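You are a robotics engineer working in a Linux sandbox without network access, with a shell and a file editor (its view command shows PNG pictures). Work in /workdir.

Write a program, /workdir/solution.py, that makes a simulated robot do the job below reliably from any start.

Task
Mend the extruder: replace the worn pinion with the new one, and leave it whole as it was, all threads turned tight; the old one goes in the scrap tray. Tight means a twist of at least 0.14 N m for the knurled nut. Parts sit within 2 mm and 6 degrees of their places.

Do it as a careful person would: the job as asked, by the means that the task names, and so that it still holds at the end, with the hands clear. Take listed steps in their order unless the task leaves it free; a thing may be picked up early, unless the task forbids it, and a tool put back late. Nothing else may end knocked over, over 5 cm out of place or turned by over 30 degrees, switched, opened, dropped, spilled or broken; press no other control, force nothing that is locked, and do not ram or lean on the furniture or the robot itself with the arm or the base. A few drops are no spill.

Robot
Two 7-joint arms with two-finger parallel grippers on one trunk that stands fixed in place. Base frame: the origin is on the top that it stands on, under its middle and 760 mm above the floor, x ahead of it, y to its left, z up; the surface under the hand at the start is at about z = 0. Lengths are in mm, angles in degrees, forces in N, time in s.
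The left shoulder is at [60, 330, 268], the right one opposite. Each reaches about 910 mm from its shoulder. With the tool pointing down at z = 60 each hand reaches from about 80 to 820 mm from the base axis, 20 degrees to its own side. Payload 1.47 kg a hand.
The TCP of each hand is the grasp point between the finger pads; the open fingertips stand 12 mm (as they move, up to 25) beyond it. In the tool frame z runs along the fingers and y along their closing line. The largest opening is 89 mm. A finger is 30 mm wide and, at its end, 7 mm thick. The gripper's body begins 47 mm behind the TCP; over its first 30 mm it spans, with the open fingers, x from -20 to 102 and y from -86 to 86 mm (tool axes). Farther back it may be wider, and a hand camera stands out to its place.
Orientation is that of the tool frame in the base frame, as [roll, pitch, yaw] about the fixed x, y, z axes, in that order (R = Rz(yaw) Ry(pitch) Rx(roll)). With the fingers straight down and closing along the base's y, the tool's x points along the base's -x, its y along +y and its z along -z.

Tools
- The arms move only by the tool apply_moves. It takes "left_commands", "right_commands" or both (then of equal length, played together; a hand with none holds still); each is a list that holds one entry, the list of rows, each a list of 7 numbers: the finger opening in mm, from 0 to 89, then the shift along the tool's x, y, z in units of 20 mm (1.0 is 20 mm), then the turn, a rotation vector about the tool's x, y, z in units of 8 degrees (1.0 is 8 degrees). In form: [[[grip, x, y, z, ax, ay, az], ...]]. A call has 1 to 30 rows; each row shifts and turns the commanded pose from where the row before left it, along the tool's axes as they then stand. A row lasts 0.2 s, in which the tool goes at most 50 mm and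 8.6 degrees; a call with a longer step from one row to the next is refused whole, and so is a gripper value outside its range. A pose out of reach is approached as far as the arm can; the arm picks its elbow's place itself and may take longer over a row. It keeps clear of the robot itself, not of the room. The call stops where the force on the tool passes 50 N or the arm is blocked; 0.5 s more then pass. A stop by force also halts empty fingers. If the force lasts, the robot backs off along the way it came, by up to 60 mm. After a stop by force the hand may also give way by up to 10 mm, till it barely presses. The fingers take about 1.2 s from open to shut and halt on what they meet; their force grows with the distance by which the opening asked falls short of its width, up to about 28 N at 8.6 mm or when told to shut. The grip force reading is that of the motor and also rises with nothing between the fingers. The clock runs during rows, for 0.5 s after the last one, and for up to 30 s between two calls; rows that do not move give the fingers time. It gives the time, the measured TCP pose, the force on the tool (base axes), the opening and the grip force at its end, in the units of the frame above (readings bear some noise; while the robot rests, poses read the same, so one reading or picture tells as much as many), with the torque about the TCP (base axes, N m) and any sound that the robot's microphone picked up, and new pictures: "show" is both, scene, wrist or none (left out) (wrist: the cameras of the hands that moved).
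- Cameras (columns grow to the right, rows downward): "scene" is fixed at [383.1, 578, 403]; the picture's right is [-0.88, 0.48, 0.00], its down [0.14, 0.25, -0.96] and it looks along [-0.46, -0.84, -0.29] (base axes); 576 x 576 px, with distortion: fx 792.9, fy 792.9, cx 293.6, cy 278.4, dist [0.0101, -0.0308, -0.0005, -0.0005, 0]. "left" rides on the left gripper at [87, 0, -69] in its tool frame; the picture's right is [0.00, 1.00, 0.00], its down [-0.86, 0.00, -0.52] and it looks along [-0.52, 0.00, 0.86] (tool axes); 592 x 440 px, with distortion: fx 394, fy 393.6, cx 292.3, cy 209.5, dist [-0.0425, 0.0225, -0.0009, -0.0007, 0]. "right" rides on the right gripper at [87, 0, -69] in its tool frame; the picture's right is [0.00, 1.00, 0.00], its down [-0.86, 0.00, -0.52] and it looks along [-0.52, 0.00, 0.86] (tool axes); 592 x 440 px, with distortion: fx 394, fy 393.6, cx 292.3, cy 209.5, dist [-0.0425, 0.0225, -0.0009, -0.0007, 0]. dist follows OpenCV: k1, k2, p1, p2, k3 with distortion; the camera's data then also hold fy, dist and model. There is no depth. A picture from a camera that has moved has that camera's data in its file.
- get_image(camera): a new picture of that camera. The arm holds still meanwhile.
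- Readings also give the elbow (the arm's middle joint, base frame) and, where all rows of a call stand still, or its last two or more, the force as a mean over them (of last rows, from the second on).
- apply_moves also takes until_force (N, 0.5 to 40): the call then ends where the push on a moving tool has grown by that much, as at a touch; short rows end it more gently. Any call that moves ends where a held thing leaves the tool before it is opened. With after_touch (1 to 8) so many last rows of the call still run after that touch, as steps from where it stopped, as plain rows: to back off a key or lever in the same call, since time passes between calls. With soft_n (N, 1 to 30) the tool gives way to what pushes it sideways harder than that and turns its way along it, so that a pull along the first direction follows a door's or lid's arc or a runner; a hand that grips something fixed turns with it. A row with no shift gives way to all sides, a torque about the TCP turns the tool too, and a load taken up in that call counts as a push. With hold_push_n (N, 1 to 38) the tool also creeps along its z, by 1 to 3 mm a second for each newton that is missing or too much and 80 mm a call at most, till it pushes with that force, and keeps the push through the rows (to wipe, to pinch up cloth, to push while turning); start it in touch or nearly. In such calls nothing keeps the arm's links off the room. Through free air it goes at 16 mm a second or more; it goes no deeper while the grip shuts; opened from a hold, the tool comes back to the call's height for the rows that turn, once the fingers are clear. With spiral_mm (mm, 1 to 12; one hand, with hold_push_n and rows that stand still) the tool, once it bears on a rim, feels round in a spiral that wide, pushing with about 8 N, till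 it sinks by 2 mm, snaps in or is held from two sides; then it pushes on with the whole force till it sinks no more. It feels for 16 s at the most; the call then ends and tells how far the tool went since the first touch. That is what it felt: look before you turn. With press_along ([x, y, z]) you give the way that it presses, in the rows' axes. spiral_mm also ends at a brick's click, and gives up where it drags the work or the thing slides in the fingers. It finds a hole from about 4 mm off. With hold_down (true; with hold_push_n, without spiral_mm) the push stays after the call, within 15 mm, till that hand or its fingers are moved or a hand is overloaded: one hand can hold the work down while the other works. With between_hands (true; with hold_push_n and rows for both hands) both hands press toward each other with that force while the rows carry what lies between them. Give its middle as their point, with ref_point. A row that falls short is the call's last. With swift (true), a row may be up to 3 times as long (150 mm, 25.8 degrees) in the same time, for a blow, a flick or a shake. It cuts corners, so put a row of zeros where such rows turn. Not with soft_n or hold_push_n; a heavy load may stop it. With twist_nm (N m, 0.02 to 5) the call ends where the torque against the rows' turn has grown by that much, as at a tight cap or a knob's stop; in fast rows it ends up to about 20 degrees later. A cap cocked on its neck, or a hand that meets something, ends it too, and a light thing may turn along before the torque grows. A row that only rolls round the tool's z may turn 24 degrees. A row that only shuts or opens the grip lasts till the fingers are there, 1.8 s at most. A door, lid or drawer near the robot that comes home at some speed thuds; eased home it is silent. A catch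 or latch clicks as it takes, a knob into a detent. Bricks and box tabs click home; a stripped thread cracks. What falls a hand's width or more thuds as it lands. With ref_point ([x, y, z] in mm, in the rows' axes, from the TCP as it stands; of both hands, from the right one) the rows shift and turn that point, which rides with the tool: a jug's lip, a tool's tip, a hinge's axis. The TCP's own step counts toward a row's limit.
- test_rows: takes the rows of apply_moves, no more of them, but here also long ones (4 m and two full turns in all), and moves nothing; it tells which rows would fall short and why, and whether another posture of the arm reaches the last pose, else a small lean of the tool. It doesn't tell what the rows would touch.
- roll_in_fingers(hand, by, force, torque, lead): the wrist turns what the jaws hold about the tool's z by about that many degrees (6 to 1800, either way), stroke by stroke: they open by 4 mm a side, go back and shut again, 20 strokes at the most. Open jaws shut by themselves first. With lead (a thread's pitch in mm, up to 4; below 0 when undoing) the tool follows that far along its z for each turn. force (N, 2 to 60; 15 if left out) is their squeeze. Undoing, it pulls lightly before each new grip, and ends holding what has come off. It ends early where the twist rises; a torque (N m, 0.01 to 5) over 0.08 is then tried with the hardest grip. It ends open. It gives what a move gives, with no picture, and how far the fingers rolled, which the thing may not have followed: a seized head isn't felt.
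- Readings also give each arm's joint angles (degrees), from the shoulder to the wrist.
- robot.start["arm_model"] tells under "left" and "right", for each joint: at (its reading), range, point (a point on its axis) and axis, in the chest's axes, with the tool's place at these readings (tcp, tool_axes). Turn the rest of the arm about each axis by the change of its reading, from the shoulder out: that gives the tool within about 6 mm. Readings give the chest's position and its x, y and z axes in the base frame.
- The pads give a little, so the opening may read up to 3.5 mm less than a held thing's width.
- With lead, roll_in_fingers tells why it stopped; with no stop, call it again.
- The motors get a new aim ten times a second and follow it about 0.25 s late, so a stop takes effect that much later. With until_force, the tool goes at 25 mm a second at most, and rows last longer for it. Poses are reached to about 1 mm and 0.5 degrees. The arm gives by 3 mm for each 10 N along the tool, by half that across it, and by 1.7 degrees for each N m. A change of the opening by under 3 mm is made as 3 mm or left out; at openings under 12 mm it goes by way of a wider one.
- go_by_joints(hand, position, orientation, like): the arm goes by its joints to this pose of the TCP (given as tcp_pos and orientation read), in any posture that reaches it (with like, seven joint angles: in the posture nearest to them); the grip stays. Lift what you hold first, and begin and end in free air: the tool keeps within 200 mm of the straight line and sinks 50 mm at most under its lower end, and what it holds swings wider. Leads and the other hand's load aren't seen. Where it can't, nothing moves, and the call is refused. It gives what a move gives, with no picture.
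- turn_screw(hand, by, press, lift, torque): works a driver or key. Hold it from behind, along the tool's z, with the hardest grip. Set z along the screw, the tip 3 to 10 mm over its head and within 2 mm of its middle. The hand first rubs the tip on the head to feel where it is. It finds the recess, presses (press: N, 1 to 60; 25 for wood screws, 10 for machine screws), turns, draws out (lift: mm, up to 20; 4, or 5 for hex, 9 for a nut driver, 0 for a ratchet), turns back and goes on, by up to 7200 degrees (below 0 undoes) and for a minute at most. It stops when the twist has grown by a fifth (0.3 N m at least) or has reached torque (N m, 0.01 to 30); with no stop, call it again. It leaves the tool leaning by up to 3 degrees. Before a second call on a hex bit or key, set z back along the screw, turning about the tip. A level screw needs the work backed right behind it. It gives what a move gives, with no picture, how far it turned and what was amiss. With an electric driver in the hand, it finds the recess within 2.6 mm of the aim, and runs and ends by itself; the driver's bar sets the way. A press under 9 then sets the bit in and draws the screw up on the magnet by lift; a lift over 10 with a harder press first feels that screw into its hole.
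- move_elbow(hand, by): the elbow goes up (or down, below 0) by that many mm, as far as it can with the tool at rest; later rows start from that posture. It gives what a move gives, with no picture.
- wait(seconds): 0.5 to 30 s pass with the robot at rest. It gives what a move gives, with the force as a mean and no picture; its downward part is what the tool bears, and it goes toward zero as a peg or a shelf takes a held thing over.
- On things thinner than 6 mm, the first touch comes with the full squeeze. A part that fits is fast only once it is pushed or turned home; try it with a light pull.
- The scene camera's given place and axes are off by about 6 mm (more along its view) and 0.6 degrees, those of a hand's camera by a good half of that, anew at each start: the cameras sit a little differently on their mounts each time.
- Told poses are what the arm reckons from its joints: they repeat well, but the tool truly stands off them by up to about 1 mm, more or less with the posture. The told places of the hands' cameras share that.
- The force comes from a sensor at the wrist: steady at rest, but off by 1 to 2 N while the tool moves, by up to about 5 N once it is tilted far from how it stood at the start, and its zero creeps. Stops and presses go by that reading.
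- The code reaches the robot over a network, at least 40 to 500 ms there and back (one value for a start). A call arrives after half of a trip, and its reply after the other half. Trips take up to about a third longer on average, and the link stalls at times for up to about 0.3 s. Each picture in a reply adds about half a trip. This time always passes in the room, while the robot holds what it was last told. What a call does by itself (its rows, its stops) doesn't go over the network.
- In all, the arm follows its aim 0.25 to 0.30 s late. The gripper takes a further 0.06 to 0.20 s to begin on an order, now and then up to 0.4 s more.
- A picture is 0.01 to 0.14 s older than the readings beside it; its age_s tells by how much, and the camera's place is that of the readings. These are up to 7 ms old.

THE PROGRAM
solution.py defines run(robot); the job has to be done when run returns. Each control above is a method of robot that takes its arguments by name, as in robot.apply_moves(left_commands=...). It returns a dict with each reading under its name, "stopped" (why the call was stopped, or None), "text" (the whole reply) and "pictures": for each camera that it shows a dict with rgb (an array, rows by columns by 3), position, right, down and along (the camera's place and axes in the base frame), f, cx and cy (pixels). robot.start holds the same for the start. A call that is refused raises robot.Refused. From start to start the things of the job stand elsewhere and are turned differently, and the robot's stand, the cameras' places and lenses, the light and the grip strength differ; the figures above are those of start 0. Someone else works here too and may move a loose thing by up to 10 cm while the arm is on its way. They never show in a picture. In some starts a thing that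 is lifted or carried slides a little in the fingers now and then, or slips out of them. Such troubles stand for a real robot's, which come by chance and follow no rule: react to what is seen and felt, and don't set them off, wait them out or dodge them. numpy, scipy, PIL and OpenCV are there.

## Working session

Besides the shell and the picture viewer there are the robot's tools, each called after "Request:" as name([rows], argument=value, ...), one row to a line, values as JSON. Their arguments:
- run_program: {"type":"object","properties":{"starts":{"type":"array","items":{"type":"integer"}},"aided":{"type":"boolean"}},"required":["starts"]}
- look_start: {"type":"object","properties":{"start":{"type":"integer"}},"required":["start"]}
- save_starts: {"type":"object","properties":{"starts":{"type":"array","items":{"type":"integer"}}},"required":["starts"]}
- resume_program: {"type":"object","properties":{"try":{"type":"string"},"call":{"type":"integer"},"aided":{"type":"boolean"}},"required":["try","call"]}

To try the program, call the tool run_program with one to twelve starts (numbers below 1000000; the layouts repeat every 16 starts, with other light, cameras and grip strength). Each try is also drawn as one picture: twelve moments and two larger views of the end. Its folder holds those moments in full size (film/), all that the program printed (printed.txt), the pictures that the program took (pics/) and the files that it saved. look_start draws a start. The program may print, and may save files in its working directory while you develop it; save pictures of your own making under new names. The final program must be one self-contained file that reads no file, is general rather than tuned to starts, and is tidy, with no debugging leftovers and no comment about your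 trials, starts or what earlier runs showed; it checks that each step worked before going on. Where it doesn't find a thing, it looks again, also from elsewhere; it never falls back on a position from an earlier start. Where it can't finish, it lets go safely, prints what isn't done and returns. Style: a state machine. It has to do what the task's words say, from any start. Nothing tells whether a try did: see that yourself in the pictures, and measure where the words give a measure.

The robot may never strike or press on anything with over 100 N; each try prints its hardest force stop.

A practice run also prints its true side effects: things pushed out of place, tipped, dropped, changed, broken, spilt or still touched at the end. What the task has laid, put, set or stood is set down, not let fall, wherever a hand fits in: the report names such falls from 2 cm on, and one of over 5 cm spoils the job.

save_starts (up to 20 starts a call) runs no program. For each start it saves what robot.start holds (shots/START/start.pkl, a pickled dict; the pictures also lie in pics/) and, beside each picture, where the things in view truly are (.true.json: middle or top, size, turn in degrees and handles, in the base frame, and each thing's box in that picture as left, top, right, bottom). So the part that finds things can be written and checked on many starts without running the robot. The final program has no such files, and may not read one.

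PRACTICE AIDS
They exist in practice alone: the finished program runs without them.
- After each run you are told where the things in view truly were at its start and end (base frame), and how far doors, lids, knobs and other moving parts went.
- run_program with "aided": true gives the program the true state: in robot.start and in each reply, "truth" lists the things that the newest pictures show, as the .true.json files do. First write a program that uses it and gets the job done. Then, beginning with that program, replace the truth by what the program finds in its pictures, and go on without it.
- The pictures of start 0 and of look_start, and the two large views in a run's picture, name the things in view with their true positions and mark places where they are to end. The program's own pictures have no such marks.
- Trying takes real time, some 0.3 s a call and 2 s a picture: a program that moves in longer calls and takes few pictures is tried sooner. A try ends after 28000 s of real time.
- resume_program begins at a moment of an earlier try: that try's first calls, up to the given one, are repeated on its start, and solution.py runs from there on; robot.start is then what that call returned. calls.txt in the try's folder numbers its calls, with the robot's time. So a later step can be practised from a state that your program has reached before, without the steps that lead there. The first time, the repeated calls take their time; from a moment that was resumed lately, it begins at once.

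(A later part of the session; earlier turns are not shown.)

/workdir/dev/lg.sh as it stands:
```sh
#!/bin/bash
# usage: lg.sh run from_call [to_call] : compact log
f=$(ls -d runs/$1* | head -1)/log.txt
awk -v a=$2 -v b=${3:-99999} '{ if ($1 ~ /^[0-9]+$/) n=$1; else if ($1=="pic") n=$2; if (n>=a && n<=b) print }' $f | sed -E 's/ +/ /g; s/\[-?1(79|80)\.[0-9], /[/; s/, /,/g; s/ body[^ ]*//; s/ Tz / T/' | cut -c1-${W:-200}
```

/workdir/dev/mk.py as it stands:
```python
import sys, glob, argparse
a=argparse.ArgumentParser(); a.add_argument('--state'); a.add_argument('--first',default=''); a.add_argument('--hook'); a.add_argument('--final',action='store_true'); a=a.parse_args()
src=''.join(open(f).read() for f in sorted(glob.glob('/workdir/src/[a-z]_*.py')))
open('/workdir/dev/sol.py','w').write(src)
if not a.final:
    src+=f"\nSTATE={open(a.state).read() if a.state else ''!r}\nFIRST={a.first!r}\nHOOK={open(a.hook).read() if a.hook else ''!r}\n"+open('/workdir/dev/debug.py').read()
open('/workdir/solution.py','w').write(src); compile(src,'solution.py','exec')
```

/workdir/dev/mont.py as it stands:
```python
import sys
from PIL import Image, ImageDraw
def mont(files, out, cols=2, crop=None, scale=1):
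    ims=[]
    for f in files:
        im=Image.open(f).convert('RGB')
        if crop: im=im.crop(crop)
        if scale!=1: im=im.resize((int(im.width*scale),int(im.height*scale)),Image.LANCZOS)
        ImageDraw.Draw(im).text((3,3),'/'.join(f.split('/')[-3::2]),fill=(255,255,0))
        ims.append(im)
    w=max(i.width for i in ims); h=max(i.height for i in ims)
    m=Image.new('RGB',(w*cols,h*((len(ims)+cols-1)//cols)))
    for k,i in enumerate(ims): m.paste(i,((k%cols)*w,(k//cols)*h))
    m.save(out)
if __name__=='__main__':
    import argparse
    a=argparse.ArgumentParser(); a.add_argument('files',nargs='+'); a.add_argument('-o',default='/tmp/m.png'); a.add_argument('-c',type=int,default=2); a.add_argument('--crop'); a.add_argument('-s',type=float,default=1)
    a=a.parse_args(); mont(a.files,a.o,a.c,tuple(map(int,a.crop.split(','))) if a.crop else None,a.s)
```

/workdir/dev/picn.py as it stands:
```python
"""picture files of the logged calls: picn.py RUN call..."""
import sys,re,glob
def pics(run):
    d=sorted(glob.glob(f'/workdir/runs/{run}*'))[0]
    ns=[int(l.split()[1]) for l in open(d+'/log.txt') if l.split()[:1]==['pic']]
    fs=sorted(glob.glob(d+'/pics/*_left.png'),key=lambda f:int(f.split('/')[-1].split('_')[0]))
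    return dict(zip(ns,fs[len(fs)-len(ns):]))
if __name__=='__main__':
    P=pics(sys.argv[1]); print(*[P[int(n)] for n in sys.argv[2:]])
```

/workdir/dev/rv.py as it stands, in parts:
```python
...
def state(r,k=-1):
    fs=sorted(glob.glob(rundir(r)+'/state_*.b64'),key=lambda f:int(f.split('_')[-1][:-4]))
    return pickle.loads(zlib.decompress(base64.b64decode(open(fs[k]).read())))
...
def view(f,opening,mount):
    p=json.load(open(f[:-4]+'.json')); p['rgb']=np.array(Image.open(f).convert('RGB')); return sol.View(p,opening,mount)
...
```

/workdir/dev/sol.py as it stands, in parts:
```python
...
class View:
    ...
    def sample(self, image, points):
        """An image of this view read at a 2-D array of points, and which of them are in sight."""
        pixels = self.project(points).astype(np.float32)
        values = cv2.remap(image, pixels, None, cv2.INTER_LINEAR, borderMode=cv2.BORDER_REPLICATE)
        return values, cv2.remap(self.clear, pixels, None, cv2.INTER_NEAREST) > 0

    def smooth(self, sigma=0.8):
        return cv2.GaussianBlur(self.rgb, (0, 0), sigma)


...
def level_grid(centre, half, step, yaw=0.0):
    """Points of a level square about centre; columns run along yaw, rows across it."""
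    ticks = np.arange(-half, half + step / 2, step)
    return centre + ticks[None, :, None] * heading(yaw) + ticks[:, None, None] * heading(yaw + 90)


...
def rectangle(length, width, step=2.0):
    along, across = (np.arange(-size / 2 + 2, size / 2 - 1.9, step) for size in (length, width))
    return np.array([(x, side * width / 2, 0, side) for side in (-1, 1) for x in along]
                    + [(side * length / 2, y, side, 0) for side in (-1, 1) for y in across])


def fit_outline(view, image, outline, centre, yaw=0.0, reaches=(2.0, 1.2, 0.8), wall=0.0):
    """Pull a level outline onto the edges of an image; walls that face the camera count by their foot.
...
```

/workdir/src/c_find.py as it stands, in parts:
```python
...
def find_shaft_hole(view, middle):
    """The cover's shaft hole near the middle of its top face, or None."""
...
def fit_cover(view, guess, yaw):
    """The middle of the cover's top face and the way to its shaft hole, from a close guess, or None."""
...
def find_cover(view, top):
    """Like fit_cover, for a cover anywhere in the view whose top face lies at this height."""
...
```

```bash
cd /workdir; W=170 dev/lg.sh 024_start134 385 458 | cut -c1-170
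```

```text
 385 674.4 1 [131.9,7.2,106.8] [0.3,69.7] F [0.2,1.3,-0.2] T0.0 w 22.0 J7 130.5 
 386 677.8 9 [131.9,6.9,106.4] [0.1,-110.1] F [0.8,1.8,0.3] T0.01 w 22.0 J7 -37.9 {'twist_nm': 0.08} 
 387 681.1 11 [132.0,6.1,105.8] [-0.1,69.8] F [0.2,0.9,0.0] T-0.01 w 32.0 J7 131.2 
 388 682.7 1 [131.9,6.3,105.6] [-0.1,69.7] F [0.0,1.5,0.3] T0.02 w 22.0 J7 131.2 
 389 685.3 9 [132.3,7.0,105.3] [0.0,-110.2] F [0.3,1.2,0.3] T0.02 w 22.0 J7 -38.2 {'twist_nm': 0.08} 
 390 688.6 11 [131.8,6.8,105.1] [0.3,70.1] F [0.4,1.0,-0.2] T0.0 w 31.6 J7 131.5 
 391 690.0 1 [132.0,6.7,105.0] [0.2,70.0] F [-0.1,1.1,0.1] T0.01 w 22.0 J7 131.4 
 392 693.0 9 [132.3,6.9,104.5] [0.1,-110.3] F [0.2,1.0,-0.1] T-0.02 w 22.0 J7 -38.1 {'twist_nm': 0.08} 
 393 696.4 11 [132.0,7.2,104.4] [0.1,70.6] F [0.4,0.9,-0.2] T-0.01 w 31.6 J7 132.1 
 394 697.7 1 [132.1,7.2,104.6] [0.1,70.3] F [0.4,0.6,-0.1] T0.01 w 22.0 J7 131.9 
 395 700.3 9 [132.2,6.6,104.2] [0.0,-110.0] F [-0.7,2.1,3.2] T0.01 w 22.0 J7 -37.7 {'twist_nm': 0.08} 
 396 703.3 10 [132.5,6.7,103.6] [0.3,70.3] F [0.2,1.2,-0.3] T-0.01 w 31.6 J7 131.6 
 397 704.4 2 [132.1,6.5,105.1] [-0.2,70.1] F [0.1,0.6,0.0] T-0.01 w 31.6 J7 132.1 
 398 706.0 1 [132.1,6.6,105.0] [-0.2,70.1] F [0.0,1.0,0.0] T-0.02 w 22.0 J7 132.2 
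 399 709.8 9 [132.2,6.7,104.5] [0.2,-110.1] F [0.2,0.6,-0.1] T-0.01 w 22.0 J7 -38.0 {'twist_nm': 0.08} 
 400 712.9 11 [131.9,6.4,104.9] [-0.1,70.3] F [-0.2,0.5,-0.3] T-0.01 w 32.0 J7 132.0 
 401 714.5 1 [131.9,6.4,104.8] [-0.1,70.2] F [0.1,0.8,-0.5] T-0.01 w 22.0 J7 131.9 
 402 716.4 9 [131.6,6.9,104.6] [0.0,-5.8] F [-0.4,0.6,0.1] T0.02 w 22.0 J7 61.5 {'twist_nm': 0.08} stopped in row 6 (left hand): the torque grew by the amount asked; the 
 403 718.6 5 [131.9,7.0,104.4] [-0.1,39.9] F [0.1,0.8,-0.4] T-0.01 w 32.0 J7 103.6 
 404 719.7 2 [132.0,6.9,103.1] [-0.2,39.8] F [0.0,1.0,0.2] T0.0 w 32.0 J7 103.7 
 405 721.3 1 [132.0,6.9,103.1] [-0.2,39.8] F [0.0,1.0,0.1] T-0.01 w 21.2 J7 103.7 
 406 722.9 4 [131.9,6.9,103.1] [0.0,31.9] F [-0.3,1.0,0.4] T0.0 w 21.2 J7 96.1 
 407 724.4 4 [131.9,6.9,103.1] [-0.1,24.0] F [-0.1,0.9,0.0] T0.0 w 21.2 J7 88.8 
 408 726.0 4 [131.9,6.8,103.1] [-0.2,15.9] F [0.1,1.0,-0.3] T0.02 w 21.2 J7 81.5 
 409 727.6 4 [131.9,7.0,103.0] [-0.1,8.1] F [0.1,1.7,0.4] T-0.02 w 21.2 J7 74.0 
 410 729.1 4 [131.9,7.1,103.0] [-0.1,0.0] F [0.1,0.8,0.0] T-0.02 w 21.2 J7 66.4 
 411 730.7 4 [131.9,7.1,103.0] [-0.1,-8.0] F [0.0,0.7,-0.2] T-0.01 w 21.2 J7 58.8 
 412 732.3 4 [131.9,7.1,103.0] [-0.1,-16.0] F [0.5,1.5,-0.1] T0.01 w 21.2 J7 51.3 
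 413 733.9 4 [131.9,7.2,102.9] [-0.1,-24.2] F [-0.2,0.9,0.1] T-0.01 w 21.2 J7 43.5 
 414 735.5 4 [131.9,7.1,103.0] [0.0,-32.0] F [0.1,1.2,0.0] T0.0 w 21.2 J7 36.1 
 415 737.0 4 [131.9,7.2,103.0] [0.0,-39.9] F [0.7,1.5,-0.1] T-0.01 w 21.2 J7 28.6 
 416 738.6 4 [131.9,7.0,103.1] [0.0,-48.2] F [0.5,1.4,0.1] T0.01 w 21.2 J7 21.0 
 417 740.1 4 [132.0,7.1,103.0] [0.0,-56.0] F [0.9,0.9,0.0] T0.0 w 21.2 J7 13.3 
 418 741.7 4 [132.1,7.3,102.8] [0.0,-64.2] F [0.3,1.2,-0.2] T-0.01 w 21.2 J7 5.4 
 419 743.3 4 [132.1,7.3,102.9] [0.2,-72.1] F [0.4,1.4,-0.1] T0.0 w 21.2 J7 -2.0 
 420 744.9 4 [132.1,7.4,102.8] [0.0,-80.1] F [0.7,0.8,-0.1] T0.0 w 21.2 J7 -9.6 
 421 746.4 4 [131.9,7.2,103.0] [0.3,-88.0] F [0.0,1.3,0.6] T0.0 w 21.2 J7 -16.9 
 422 748.0 4 [132.0,7.4,102.8] [0.1,-96.2] F [-0.4,1.4,0.3] T-0.02 w 21.2 J7 -24.9 
 423 749.6 4 [132.4,7.4,102.8] [0.0,-104.0] F [0.9,0.9,0.1] T-0.01 w 21.2 J7 -32.5 
 424 751.2 4 [132.4,7.3,102.8] [0.2,-112.2] F [-0.5,2.7,0.7] T0.0 w 21.2 J7 -40.1 
 425 752.8 4 [132.4,7.3,102.7] [0.2,-120.0] F [0.7,1.7,0.0] T-0.01 w 21.2 J7 -47.5 
 426 754.4 4 [132.4,7.3,102.7] [0.3,-127.9] F [0.9,0.4,-0.1] T0.0 w 21.2 J7 -54.9 
 427 756.1 4 [132.5,7.2,102.7] [0.3,-136.2] F [1.0,1.0,0.0] T0.0 w 21.2 J7 -62.9 
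 428 757.7 4 [132.5,7.2,102.7] [0.3,-144.0] F [0.2,0.8,0.2] T-0.02 w 21.2 J7 -70.3 
 429 759.3 4 [132.5,7.2,102.6] [0.2,-151.9] F [0.6,1.1,0.3] T0.01 w 21.2 J7 -78.0 
 tighten <nut [132.5 7. 76. ] 225.4 hold [-0. -0. 19.7]> 0.00 -> 0.02
!! on_fit_nut Trouble('the nut took only 0.02 N m')
== on_recover call 429 t 759.3
 430 760.6 1 [132.7,7.1,103.7] [0.2,-151.8] F [0.4,1.3,0.1] T-0.01 w 31.2 J7 -77.9 
 431 762.2 4 [132.7,7.6,143.2] [0.0,-151.8] F [0.1,0.9,-0.5] T-0.01 w 31.2 J7 -78.8 
 on_recover -> State.FIT_NUT
== on_fit_nut call 431 t 762.2
 433 769.2 T1 30 [132.2,6.8,143.4] [0.0,62.4] F [0.4,1.0,-0.3] T-0.01 w 31.2 J7 118.8 
 434 770.6 3 [132.3,6.9,143.3] [0.0,69.6] F [0.2,0.8,-0.1] T0.0 w 31.2 J7 125.2 
 pic 435 pinion[132,-20,59]-15/0 cover[132,-23,72]-90/0 knurle[132,7,84]-136/0 knurle[132,-53,83]75/0 wornp[114,-145,13]-90/0 scrap[114,-146,11]-70/0
 sight <nut [132. 5.9 76. ] 225.4 hold [-0. -0. 19.7]> 6 -> True
 confirm <nut [132. 5.9 76. ] 225.4 hold [-0. -0. 19.7]> 6 -> True
 436 772.8 5 [132.0,6.4,118.3] [-0.5,70.1] F [0.1,0.6,0.0] T0.0 w 31.2 J7 126.8 {'until_force': 7} 
 437 774.9 7 [131.6,5.5,102.7] [0.0,70.0] F [0.3,1.1,-0.1] T0.0 w 31.2 J7 127.0 {'until_force': 4.0} 
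 438 776.5 1 [131.7,5.5,102.8] [0.0,70.0] F [0.8,1.3,0.1] T0.01 w 22.0 J7 127.0 
 close_on <nut [132. 5.9 76. ] 225.4 hold [ 0.5 0. 19.8]> P([132. 5.9 103. ] 70 0) 32.00 -> True
 439 780.9 16 [132.3,7.3,102.9] [0.0,-110.3] F [0.9,7.5,5.6] T0.01 w 22.0 J7 -40.1 {'twist_nm': 0.08} 
 440 784.7 11 [131.8,5.6,102.3] [0.4,70.4] F [0.1,0.7,0.1] T0.0 w 31.6 J7 126.8 
 441 786.0 1 [131.7,5.6,102.4] [0.4,70.4] F [-0.1,0.7,0.5] T-0.01 w 22.0 J7 126.7 
 442 790.8 16 [132.2,7.2,102.2] [-0.1,-109.5] F [1.0,7.3,5.1] T0.0 w 22.0 J7 -39.8 {'twist_nm': 0.08} 
 443 794.3 10 [132.0,5.9,101.4] [0.1,69.8] F [0.1,0.6,0.4] T-0.01 w 31.6 J7 126.5 
 444 795.5 2 [131.6,5.5,103.3] [0.1,70.1] F [0.4,0.6,0.4] T-0.01 w 31.6 J7 126.7 
 445 796.9 1 [131.7,5.5,103.3] [0.1,70.1] F [0.3,0.6,0.4] T-0.01 w 22.0 J7 126.7 
 446 799.8 16 [131.0,6.8,103.2] [0.1,-10.7] F [-1.0,1.3,0.2] T-0.06 w 22.0 J7 53.3 {'twist_nm': 0.08} stopped in row 10 (left hand): the torque grew by the amount asked; 
 447 802.0 5 [131.3,7.1,103.1] [0.2,40.1] F [0.0,0.6,0.0] T-0.01 w 32.0 J7 99.5 
 448 803.1 2 [131.5,5.2,103.1] [0.2,40.0] F [0.4,0.7,-0.4] T-0.01 w 32.0 J7 99.6 
 449 804.5 1 [132.1,6.0,103.0] [-0.3,40.0] F [-0.7,1.8,0.5] T0.0 w 21.6 J7 100.1 
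 450 806.1 4 [132.3,6.0,103.3] [-0.1,32.1] F [-0.3,4.5,2.0] T0.08 w 21.6 J7 92.7 
 451 807.6 4 [132.0,5.9,103.3] [-0.2,25.7] F [-0.9,3.1,0.7] T0.1 w 21.2 J7 87.2 
 452 809.2 4 [132.2,6.0,103.3] [-0.1,20.2] F [-1.9,4.0,1.3] T0.18 w 21.2 J7 82.1 
 453 810.5 3 [132.0,6.1,103.2] [0.0,17.0] F [-1.1,3.0,0.6] T0.16 w 21.2 J7 79.0 
 454 811.9 3 [131.8,6.2,103.2] [-0.2,14.0] F [-1.4,3.2,1.0] T0.16 w 21.2 J7 76.4 
 455 813.2 3 [132.0,6.1,103.3] [0.0,11.3] F [-2.8,3.3,0.9] T0.22 w 21.6 J7 73.9 
 tighten <nut [132. 5.9 76. ] 225.4 hold [ 0.5 0. 19.8]> 0.00 -> 0.22
 456 814.6 1 [132.3,5.4,103.0] [0.0,10.8] F [0.4,0.7,-0.3] T-0.01 w 31.6 J7 73.4 
 457 816.1 4 [132.0,6.2,148.4] [-0.3,10.8] F [0.3,0.5,0.1] T-0.01 w 31.6 J7 71.6 
 pic 458 pinion[132,-20,59]-15/0 cover[132,-23,72]-91/0 knurle[133,7,83]119/0 knurle[131,-53,83]74/0 wornp[114,-145,13]-90/0 scrap[114,-146,11]-70/0
 sight <cover [132.5 -23.1 68. ] 89.4 hold [-0.1 -0. 22.7]> 3 -> True
 confirm <cover [132.5 -23.1 68. ] 89.4 hold [-0.1 -0. 22.7]> 3 -> True
 on_fit_nut -> State.CHECK
== on_check call 458 t 816.1
```

```bash
cd /workdir; W=190 dev/lg.sh 024_start136 185 219; echo ......;  W=190 dev/lg.sh 024_start136 259 300
```

```text
 pic 185 pinion[165,89,9]-128/0 cover[132,-23,72]-89/0 knurle[198,38,7]47/0 knurle[201,-23,7]16/0 wornp[132,-20,59]-91/0 scrap[36,-149,11]-93/0
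 sight <cover [132.5 -22.4 68. ] 90.4 hold [ 1. 0. 22.8]> -> True
 inspect <cover [132.3 -22.4 67.7] 90.4 hold [ 1. 0. 22.8]> [132.2 -21.8 68. ] -> True
 on_retrieve -> State.LIFT_COVER
== on_lift_cover call 185 t 357.8
 186 359.8 1 [93.0,-44.0,156.5] [-10.1,29.8] F [-0.2,-0.1,-0.5] T0.01 w 41.9 J7 110.7 
 188 364.9 T1 20 [132.0,-21.9,139.4] [0.3,-89.9] F [-0.2,-0.7,-0.4] T0.0 w 41.9 J7 -18.6 
 pic 189 pinion[165,89,9]-128/0 cover[132,-23,72]-89/0 knurle[198,38,7]47/0 knurle[201,-23,7]16/0 wornp[132,-20,59]-91/0 scrap[36,-149,11]-93/0
 sight <cover [132.2 -21.8 68. ] 90.4 hold [ 1. 0. 22.8]> 3 -> True
 confirm <cover [132.2 -21.8 68. ] 90.4 hold [ 1. 0. 22.8]> 3 -> True
 191 366.9 T1 2 [132.0,-21.8,139.4] [0.3,-89.9] F [-0.1,-0.5,-0.4] T0.01 w 41.9 J7 -18.5 
 192 368.4 3 [132.5,-22.3,125.1] [0.0,-89.9] F [0.2,-0.3,-0.5] T0.01 w 41.9 J7 -17.8 {'until_force': 7} 
 193 369.6 2 [132.4,-22.2,125.0] [0.0,-89.4] F [0.1,-0.2,-0.2] T0.0 w 41.9 J7 -17.3 
 194 371.3 4 [132.6,-21.1,108.2] [-0.3,-89.8] F [0.7,-0.3,-0.3] T0.0 w 41.9 J7 -17.7 {'until_force': 7} 
 195 373.3 6 [131.7,-21.9,94.8] [0.1,-89.3] F [0.3,-0.6,-0.1] T0.01 w 41.9 J7 -15.5 {'until_force': 4.0} 
 196 375.0 1 [131.7,-21.9,94.9] [0.1,-89.3] F [0.3,-0.6,-0.1] T0.01 w 30.0 J7 -15.5 
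 close_on <cover [132.2 -21.8 68. ] 90.4 hold [-0.1 -0. 22.9]> P([132.2 -21.8 94.5] -90 0) 42.00 -> True
 pic 197 pinion[165,89,9]-128/0 cover[132,-23,72]-89/0 knurle[198,38,7]47/0 knurle[201,-23,7]16/0 wornp[132,-20,59]-91/0 scrap[36,-149,11]-93/0
 sight <cover [132. -21.9 68. ] 90.4 hold [-0.1 -0. 22.9]> -> True
 check_hold <cover [132. -21.9 68. ] 90.4 hold [ 0.1 -0.3 22.9]> -> 0.31
 198 377.4 5 [131.3,-22.2,97.7] [0.1,-89.3] F [-0.2,-0.5,-0.3] T0.0 w 30.0 J7 -15.6 
 pulls_back 3 -1.20 -> False
 199 379.2 5 [132.3,-22.0,115.9] [0.3,-89.8] F [0.6,-0.8,-0.4] T0.0 w 30.0 J7 -17.6 
 choose [104] 42.00 35 <cover [132. -21.9 68. ] 90.4 hold [ 0.1 -0.3 22.9]> -> [P([ 170.7 -117.9 26.9] -90 0) [P([132.3 -22. 130. ] -90 -0) P([ 170.7 -117.9 130. ] -90 0) P([ 170.7 -117.9 61
 201 381.7 T1 6 [170.8,-117.6,130.3] [-0.4,-89.9] F [0.1,-0.6,-0.5] T0.01 w 30.0 J7 -10.9 
 202 386.6 20 [170.8,-117.9,36.0] [-0.1,-90.0] F [-0.3,-0.5,-0.4] T0.01 w 30.0 J7 -4.1 {'until_force': 7} 
 203 389.3 12 [170.9,-118.3,26.7] [0.3,-90.4] F [-0.1,-0.4,0.4] T0.01 w 30.0 J7 -3.2 {'until_force': 3.0} stopped in row 9 (left hand): the force on the tool changed by as much as was asked;
 204 390.7 1 [170.9,-118.3,26.7] [0.3,-90.4] F [-0.3,-0.6,-0.3] T0.0 w 41.6 J7 -3.2 
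 205 392.6 5 [170.0,-117.2,86.7] [0.2,-90.4] F [0.1,-0.7,-0.7] T-0.01 w 41.6 J7 -8.0 
 lower <cover [ 171.2 -118.3 0. ] 89.3 hold [ 0.1 -0.3 22.9]> P([ 170.7 -117.9 26.9] -90 0) [P([132.3 -22. 130. ] -90 -0) P([ 170.7 -117.9 130. ] -90 0) P([ 170.7 -117.9 61.9] -90 0)] 42.00 
 pic 206 pinion[165,89,9]-128/0 cover[171,-119,4]-91/0 knurle[198,38,7]47/0 knurle[201,-23,7]16/0 wornp[132,-20,59]-91/0 scrap[36,-149,11]-93/0
 sight <cover [ 171.2 -118.3 0. ] 89.3 hold [ 0.1 -0.3 22.9]> -> False
 choose [60] 41.60 0.00 -> [P([171.2 -60.1 205.4] -90 20) [P([ 170. -117.2 86.7] -90 -0) P([171.2 -60.1 205.4] -90 20) P([171.2 -60.1 205.4] -90 20)]]
 208 396.0 T1 8 [170.7,-60.8,205.0] [-20.0,-89.9] F [-0.1,-0.8,-0.5] T-0.01 w 41.6 J7 -36.3 
 pic 209 pinion[165,89,9]-128/0 cover[171,-119,4]-91/0 knurle[198,38,7]47/0 knurle[201,-23,7]16/0 wornp[132,-20,59]-91/0 scrap[36,-149,11]-93/0
 choose [60] 41.60 0.00 -> [P([ 144.2 -133.6 94. ] 30 0) [P([170.7 -60.8 205. ] -90 20) P([ 144.2 -133.6 94. ] 30 0) P([ 144.2 -133.6 94. ] 30 0)]]
 211 398.2 T1 2 [170.7,-60.9,205.0] [-20.0,-89.9] F [-0.2,-0.8,-0.4] T-0.01 w 41.6 J7 -36.3 
 212 404.7 28 [145.8,-133.6,94.5] [-0.3,30.2] F [-0.1,-0.5,-0.5] T0.0 w 41.6 J7 123.9 {'until_force': 7} 
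 213 406.0 2 [144.3,-133.5,94.6] [-0.1,30.1] F [0.2,-0.2,-0.4] T0.01 w 41.6 J7 123.7 
 pic 214 pinion[165,89,9]-128/0 cover[171,-119,4]-91/0 knurle[198,38,7]47/0 knurle[201,-23,7]16/0 wornp[132,-20,59]-91/0 scrap[36,-149,11]-93/0
 sight <cover [ 171.1 -118.7 0. ] 89.3 hold [ 0.1 -0.3 22.9]> -> True
 choose [60] 41.60 0.00 -> [P([ 197.6 -134. 94. ] -210 0) [P([ 144.3 -133.5 140. ] 30 0) P([ 197.6 -134. 140. ] -210 0) P([ 197.6 -134. 94. ] -210 0)]]
 216 413.6 T1 30 [189.6,-133.5,139.6] [-0.4,-173.7] F [0.1,-0.5,-0.3] T-0.01 w 41.6 J7 -68.0 
 217 415.7 6 [197.8,-134.2,139.2] [-0.4,149.8] F [-0.1,-0.8,-0.5] T-0.01 w 41.6 J7 -101.3 
 218 418.6 10 [198.0,-133.6,94.3] [0.1,149.9] F [-0.2,-0.4,-0.6] T0.0 w 41.6 J7 -98.9 {'until_force': 7} 
 pic 219 pinion[165,89,9]-128/0 cover[171,-119,4]-91/0 knurle[198,38,7]47/0 knurle[201,-23,7]16/0 wornp[132,-20,59]-91/0 scrap[36,-149,11]-93/0
 sight <cover [ 170.7 -118.6 0. ] 89.0 hold [ 0.1 -0.3 22.9]> -> True
 inspect <cover [ 170.9 -118.7 0. ] 89.0 hold [ 0.1 -0.3 22.9]> [ 170.7 -118.4 0. ] -> True
 find <cover [ 170.9 -118.7 0. ] 89.0 hold [ 0.1 -0.3 22.9]> -> None
 on_lift_cover -> State.SCRAP_WORN
== on_scrap_worn call 219 t 418.6
......
 pic 259 pinion[132,-20,59]82/0 cover[171,-119,4]-91/0 knurle[198,38,7]47/0 knurle[201,-23,7]16/0 wornp[38,-149,13]-91/0 scrap[36,-149,11]-93/0
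 sight <new pinion [132. -16. 50.] -148.8 hold [-1.4 -0.3 24.4]> 6 -> True
 confirm <new pinion [132. -16. 50.] -148.8 hold [-1.4 -0.3 24.4]> 6 -> True
 on_fit_pinion -> State.FIT_COVER
== on_fit_cover call 259 t 491.9
 260 493.9 1 [131.3,-19.8,133.3] [-0.3,-89.8] F [-0.2,-0.4,-0.7] T-0.01 w 41.9 J7 21.6 
 choose [[0 P([ 170.9 -118.7 26.5] 89 0)] [45 P([ 171. -115. 29.5] 89 15)] [0 P([ 170.9 -118.7 26.5] -91 0)]] 42.00 60 -> [P([ 170.9 -118.7 26.5] -91 0) [P([131.3 -19.8 133.3] -90 0) P([ 170
 262 495.5 T1 2 [131.3,-19.7,133.3] [-0.3,-89.8] F [-0.2,-0.6,-0.7] T-0.01 w 41.9 J7 21.6 
 263 502.4 30 [170.9,-119.7,90.1] [-0.3,-90.7] F [0.2,-0.7,-0.5] T0.0 w 41.9 J7 16.5 {'until_force': 7} 
 264 503.4 1 [171.2,-119.9,85.8] [-0.3,-90.8] F [-0.4,-0.5,-0.3] T0.01 w 41.9 J7 16.8 {'until_force': 7} 
 pic 265 pinion[132,-20,59]82/0 cover[171,-119,4]-91/0 knurle[198,38,7]47/0 knurle[201,-23,7]16/0 wornp[38,-149,13]-91/0 scrap[36,-149,11]-93/0
 sight <cover [ 170.9 -118.7 0. ] 89.0 hold [ 0.1 -0.3 22.9]> -> False
 choose [60] 41.90 0.00 -> [P([170.9 -60.5 205.4] -90 20) [P([ 171.2 -119.9 85.8] -91 0) P([170.9 -60.5 205.4] -90 20) P([170.9 -60.5 205.4] -90 20)]]
 267 506.9 T1 8 [171.3,-60.0,204.7] [-19.9,-90.1] F [0.8,-0.7,-0.8] T-0.05 w 41.9 J7 17.9 
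 pic 268 pinion[132,-20,59]82/0 cover[171,-119,4]-91/0 knurle[198,38,7]47/0 knurle[201,-23,7]16/0 wornp[38,-149,13]-91/0 scrap[36,-149,11]-93/0
 choose [60] 41.90 0.00 -> [P([ 197.4 -134. 94. ] -210 0) [P([171.3 -60. 204.7] -90 20) P([ 197.4 -134. 94. ] -210 0) P([ 197.4 -134. 94. ] -210 0)]]
 270 509.2 T1 2 [171.5,-60.1,204.8] [-19.9,-89.9] F [0.0,-0.6,-0.4] T0.0 w 41.9 J7 17.5 
 271 515.6 28 [197.7,-133.6,93.9] [0.0,150.2] F [-0.1,-0.5,-0.3] T0.01 w 41.9 J7 -94.1 {'until_force': 7} 
 272 516.9 2 [197.1,-134.3,94.2] [0.0,149.8] F [0.1,-0.7,-0.4] T0.0 w 41.9 J7 -94.6 
 pic 273 pinion[132,-20,59]82/0 cover[171,-119,4]-91/0 knurle[198,38,7]47/0 knurle[201,-23,7]16/0 wornp[38,-149,13]-91/0 scrap[36,-149,11]-93/0
 sight <cover [ 170.8 -118.7 0. ] 89.5 hold [ 0.1 -0.3 22.9]> -> True
 choose [60] 41.90 0.00 -> [P([ 144.3 -134. 94. ] 30 0) [P([ 197.1 -134.3 140. ] -210 0) P([ 144.3 -134. 140. ] 30 0) P([ 144.3 -134. 94. ] 30 0)]]
 275 524.6 T1 30 [152.5,-133.9,140.5] [-0.2,-6.3] F [0.0,-1.1,-0.2] T0.0 w 41.9 J7 88.4 
 276 526.6 6 [143.5,-134.2,140.3] [-0.2,30.2] F [-0.5,-0.6,0.1] T0.0 w 41.9 J7 122.2 
 277 529.5 10 [144.9,-133.1,94.5] [0.2,29.7] F [0.1,-0.9,-0.5] T0.0 w 41.9 J7 126.4 {'until_force': 7} 
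 pic 278 pinion[132,-20,59]82/0 cover[171,-119,4]-91/0 knurle[198,38,7]47/0 knurle[201,-23,7]16/0 wornp[38,-149,13]-91/0 scrap[36,-149,11]-93/0
 sight <cover [ 171.1 -118.4 0. ] 89.3 hold [ 0.1 -0.3 22.9]> -> True
 inspect <cover [ 171. -118.5 -0. ] 89.3 hold [ 0.1 -0.3 22.9]> [ 170.9 -118.7 0. ] -> True
 find <cover [ 171. -118.5 -0. ] 89.3 hold [ 0.1 -0.3 22.9]> -> None
 choose [[0 P([ 171. -118.5 26.5] 89 0)] [45 P([ 171. -114.9 29.5] 89 15)] [0 P([ 171. -118.5 26.5] -91 0)]] 42.00 60 -> [P([ 171. -118.5 26.5] -91 0) [P([ 144.9 -133.1 140. ] 30 -0) P([ 171
 280 535.1 T1 20 [170.8,-119.0,139.8] [0.0,-90.5] F [0.0,-0.4,-0.2] T0.0 w 41.9 J7 14.8 
 281 538.2 11 [171.5,-118.9,86.9] [0.0,-90.4] F [0.0,-0.3,-0.4] T0.01 w 41.9 J7 18.3 {'until_force': 7} 
 pic 282 pinion[132,-20,59]82/0 cover[171,-119,4]-91/0 knurle[198,38,7]47/0 knurle[201,-23,7]16/0 wornp[38,-149,13]-91/0 scrap[36,-149,11]-93/0
 sight <cover [ 171. -118.5 -0. ] 89.3 hold [ 0.1 -0.3 22.9]> -> False
 choose [60] 41.90 0.00 -> [P([171. -60.4 205.4] -90 20) [P([ 171.5 -118.9 86.9] -90 -0) P([171. -60.4 205.4] -90 20) P([171. -60.4 205.4] -90 20)]]
 284 541.6 T1 8 [170.9,-60.6,205.6] [-19.7,-90.5] F [0.1,-0.7,-0.7] T-0.01 w 41.9 J7 18.7 
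 pic 285 pinion[132,-20,59]82/0 cover[171,-119,4]-91/0 knurle[198,38,7]47/0 knurle[201,-23,7]16/0 wornp[38,-149,13]-91/0 scrap[36,-149,11]-93/0
 choose [60] 41.90 0.00 -> [P([ 197. -134. 94.] -210 0) [P([170.9 -60.6 205.6] -90 20) P([ 197. -134. 94.] -210 0) P([ 197. -134. 94.] -210 0)]]
 287 543.8 T1 2 [171.0,-60.7,205.7] [-19.8,-90.2] F [0.1,-0.5,-0.4] T-0.01 w 41.9 J7 18.4 
 288 550.4 28 [196.7,-133.8,93.9] [-0.1,150.1] F [-0.1,-0.6,-0.6] T0.01 w 41.9 J7 -93.8 {'until_force': 7} 
 289 551.6 2 [197.4,-134.5,94.3] [-0.1,150.1] F [0.0,-0.4,-0.4] T-0.01 w 41.9 J7 -93.9 
 pic 290 pinion[132,-20,59]82/0 cover[171,-119,4]-91/0 knurle[198,38,7]47/0 knurle[201,-23,7]16/0 wornp[38,-149,13]-91/0 scrap[36,-149,11]-93/0
 sight <cover [ 170.8 -118.5 0. ] 89.5 hold [ 0.1 -0.3 22.9]> -> True
 choose [60] 41.90 0.00 -> [P([ 144.4 -133.8 94. ] 30 0) [P([ 197.4 -134.5 140. ] -210 0) P([ 144.4 -133.8 140. ] 30 0) P([ 144.4 -133.8 94. ] 30 0)]]
 292 559.3 T1 30 [150.9,-133.8,139.3] [-0.4,0.2] F [0.0,-0.5,-0.3] T0.0 w 41.9 J7 96.4 
 293 561.3 5 [143.5,-133.7,139.3] [-0.1,30.0] F [-0.5,-0.4,-0.9] T-0.01 w 41.9 J7 122.6 
 294 564.1 10 [145.9,-133.7,94.2] [0.0,30.0] F [-0.2,-0.4,-0.2] T0.0 w 41.9 J7 127.4 {'until_force': 7} 
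 pic 295 pinion[132,-20,59]82/0 cover[171,-119,4]-91/0 knurle[198,38,7]47/0 knurle[201,-23,7]16/0 wornp[38,-149,13]-91/0 scrap[36,-149,11]-93/0
 sight <cover [ 171.2 -118.6 0. ] 89.4 hold [ 0.1 -0.3 22.9]> -> True
 inspect <cover [ 171. -118.6 0. ] 89.4 hold [ 0.1 -0.3 22.9]> [ 170.5 -118.8 0. ] -> True
 find <cover [ 171. -118.6 0. ] 89.4 hold [ 0.1 -0.3 22.9]> -> None
 choose [[0 P([ 171. -118.6 26.5] 89 0)] [45 P([ 171.1 -114.9 29.5] 89 15)] [0 P([ 171. -118.6 26.5] -91 0)]] 42.00 60 -> [P([ 171. -118.6 26.5] -91 0) [P([ 145.9 -133.7 140. ] 30 -0) P([ 17
 297 569.8 T1 20 [170.6,-119.4,140.4] [-0.1,-90.6] F [-0.2,-0.5,-0.8] T-0.01 w 41.9 J7 16.0 
 298 572.8 11 [170.5,-117.7,86.3] [0.2,-90.5] F [0.0,-0.8,-0.5] T0.0 w 41.9 J7 19.2 {'until_force': 7} 
 pic 299 pinion[132,-20,59]82/0 cover[171,-119,4]-91/0 knurle[198,38,7]47/0 knurle[201,-23,7]16/0 wornp[38,-149,13]-91/0 scrap[36,-149,11]-93/0
 sight <cover [ 171. -118.6 0. ] 89.4 hold [ 0.1 -0.3 22.9]> -> False
 choose [60] 41.90 0.00 -> [P([171. -60.4 205.4] -90 20) [P([ 170.5 -117.7 86.3] -90 -0) P([171. -60.4 205.4] -90 20) P([171. -60.4 205.4] -90 20)]]
```

```bash
cd /workdir; python3 dev/mont.py $(python3 dev/picn.py 024_start136 265 268 273 282) -c 2 -s 1
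```

```text
(no output)
```

View /tmp/m.png

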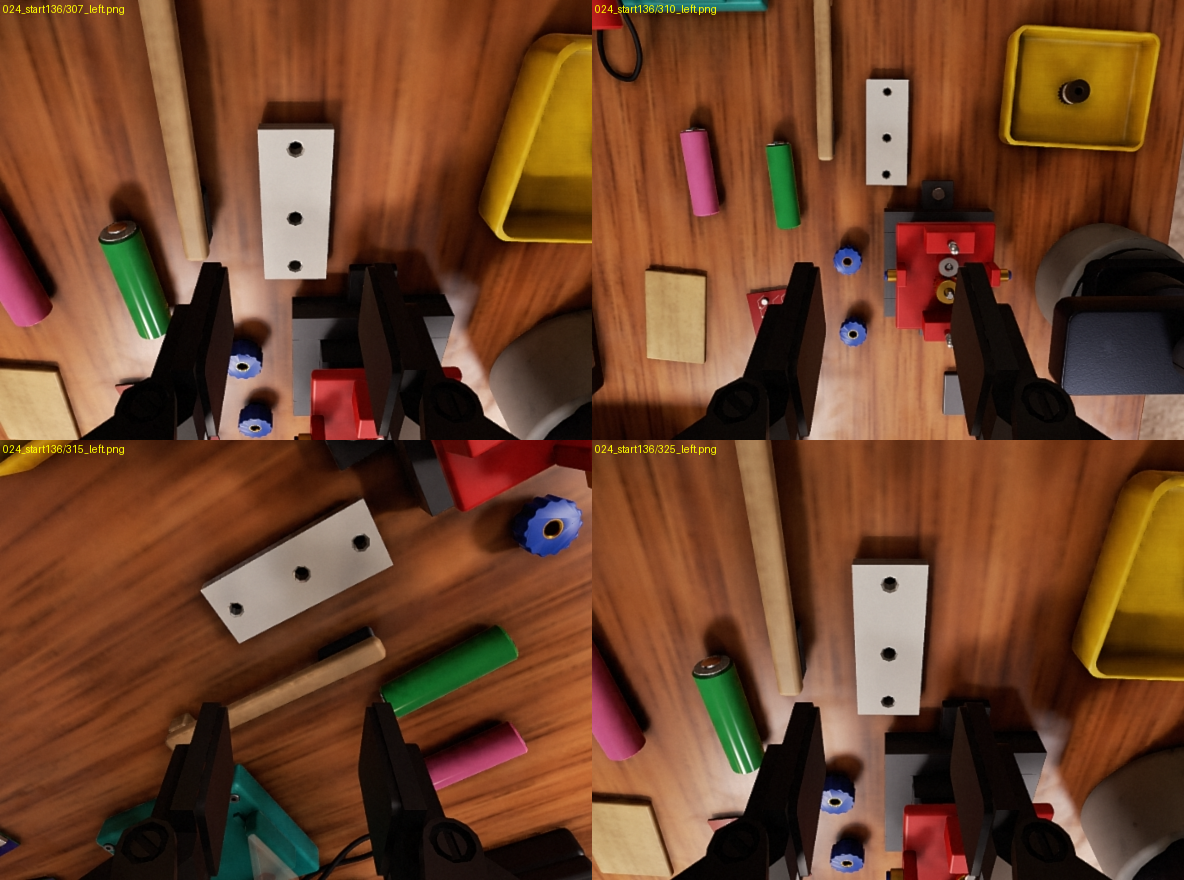

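```bash
cd /workdir; cat dev/rv.py; cat dev/t_worn.py; tail -1 runs/024_start136/log.txt
```

```text
"""views of a run"""
import sys, glob, json, pickle, zlib, base64, numpy as np
from PIL import Image
sys.path.insert(0,'/workdir/dev')
import sol
np.set_printoptions(precision=1, suppress=True, linewidth=160)
def rundir(r): return sorted(glob.glob(f'/workdir/runs/{r}*'))[0]
def state(r,k=-1):
    fs=sorted(glob.glob(rundir(r)+'/state_*.b64'),key=lambda f:int(f.split('_')[-1][:-4]))
    return pickle.loads(zlib.decompress(base64.b64decode(open(fs[k]).read())))
def files(r): return sorted(glob.glob(rundir(r)+'/pics/*_left.png'))[1:]
def view(f,opening,mount):
    p=json.load(open(f[:-4]+'.json')); p['rgb']=np.array(Image.open(f).convert('RGB')); return sol.View(p,opening,mount)
def views(r,a,b,opening=89):
    m=state(r)['mount']; return [view(f,opening,m) for f in files(r)[a:b]]
import cv2
def mapimg(H,vmax=160,marks=(),k=2,label=''):
    im=cv2.applyColorMap(np.clip(H/vmax*255,0,255).astype(np.uint8),cv2.COLORMAP_TURBO); im[H<=0]=255
    im=cv2.resize(im[::-1],None,fx=k,fy=k,interpolation=cv2.INTER_NEAREST)
    P=lambda p:(int((p[0]+45)*k/2),int((290-p[1])*k/2))
    for x in range(0,400,100): cv2.putText(im,str(x),P((x,-285)),0,0.35,(0,0,0))
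    for y in range(-200,300,100): cv2.putText(im,str(y),P((-45,y)),0,0.35,(0,0,0))
    for i,m in enumerate(marks): cv2.circle(im,P(m),3,(255,0,255),-1); cv2.putText(im,str(i),P(m+np.array([4,0,0])),0,0.35,(0,0,0))
    cv2.putText(im,label,(30,12),0,0.4,(255,255,255))
    return im
import sys,re; sys.path.insert(0,'/workdir/dev')
from rv import *; import sol; from sol import *; from picn import pics
for d in sorted(glob.glob('/workdir/runs/0[2-9]*_start*')):
    r=d.split('/')[-1]
    try: L=open(d+'/log.txt').read().split('\n')
    except: continue
    i=next((i for i,l in enumerate(L) if 'lower <worn' in l),None)
    if i is None or 'worn' not in L[i+1]: continue
    n=int(L[i+1].split()[1]); p=np.array(eval(re.search(r'wornp(\[[^\]]*\])',L[i+1]).group(1)),float)
    v=view(pics(r)[n],26,state(r)['mount']); top=at_height(p,21)
    h,s=hue_and_saturation(v.rgb); wood=np.median(v.rgb[(h>8)&(h<40)&(s>0.3)],0)
    sp=find_spots([v],dullness,[15],8,0.1) if hasattr(sol,'dullness') else []
    print(r,'pin',ring_colour(v,top,5.5).round(),'tray',ring_colour(v,at_height(p,4),25).round(),'wood',wood, [round(gap(q,p)) for q in sp], round(float(v.sample(dullness(v),level_grid(top,5,1))[0].mean()),2) if sp else '')
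mount [-1.8 -1.4 -2.2  0.2  0.3 -0. ] end 1536.2
```

```bash
cd /workdir; python3 dev/mk.py; cat > /tmp/t.py <<'E'
import sys; sys.path.insert(0,'/workdir/dev')
from rv import *; import sol; from sol import *; from picn import pics
r='024_start136'; P=pics(r); m=state(r)['mount']
for n in (206,265,268,273,282,299):
    v=view(P[n],42,m); rgb=v.smooth(0.6)
    g=np.array([170.9,-118.7,8.])
    mid,yaw,share=fit_outline(v, rgb[...,0]-rgb[...,2], rectangle(76,30), g, 89, reaches=(3.5,1.5,0.8), wall=8)
    print(n,mid,round(yaw,1),round(share,2),find_shaft_hole(v,mid), fit_cover(v,g,89), find_cover(v,8))
    print('   pre', fit_outline(v, rgb[...,0]-rgb[...,2], rectangle(76,30), g, 89, reaches=(3.5,1.5,0.8), wall=0))
E
python3 /tmp/t.py
```

```text
206 [ 169.3 -118.4    8. ] 88.1 0.17 [ 170.9 -115.4    8. ] None None
   pre (array([ 168.7, -118.3,    8. ]), np.float64(86.76766824759459), 0.14705882352941177)
265 [ 171.3 -119.1    8. ] 89.2 0.24 [ 171.  -115.1    8. ] None None
   pre (array([ 170.6, -118.3,    8. ]), np.float64(89.12978392855594), 0.29411764705882354)
268 [ 169.9 -119.     8. ] 89.1 0.22 [ 170.9 -115.5    8. ] None (array([ 170.9, -118.7,    8. ]), 89.2862583239924)
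   pre (array([ 169.9, -119. ,    8. ]), np.float64(89.13882643131575), 0.21568627450980393)
273 [ 170.9 -119.     8. ] 89.5 0.74 [ 170.8 -115.7    8. ] (array([ 170.8, -118.7,    8. ]), 89.47910968939107) (array([ 170.8, -118.7,    8. ]), 89.48220115632876)
   pre (array([ 169.7, -118.9,    8. ]), np.float64(89.34765826322267), 0.4117647058823529)
282 [ 169.  -118.6    8. ] 85.6 0.18 [ 171.  -115.7    8. ] None None
   pre (array([ 168.8, -118.1,    8. ]), np.float64(86.17781221336162), 0.2549019607843137)
299 [ 170.6 -118.8    8. ] 89.3 0.14 [ 170.9 -115.7    8. ] None None
   pre (array([ 169.6, -118.3,    8. ]), np.float64(87.89660542878534), 0.2647058823529412)
```

```bash
cd /workdir; cat > /tmp/t.py <<'E'
import sys; sys.path.insert(0,'/workdir/dev')
from rv import *; import sol; from sol import *; from picn import pics
r='024_start136'; P=pics(r); m=state(r)['mount']
ims=[]
for n in (206,265,273):
    v=view(P[n],42,m); rgb=v.smooth(0.6)
    g=np.array([170.9,-118.7,8.])
    G=level_grid(g,46,0.2,89.2)[130:-130]
    a,_=v.sample(v.rgb,G); b,_=v.sample(rgb[...,0]-rgb[...,2],G)
    b=np.dstack([np.clip(b*2+50,0,255)]*3)
    for im in (a,b):
        cv2.rectangle(im,(230-190,100-75),(230+190,100+75),(0,255,0),1)
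    ims.append(np.hstack([a,b]))
Image.fromarray(np.vstack(ims).astype(np.uint8)).save('/tmp/m.png')
E
python3 /tmp/t.py
```

```text
(no output)
```

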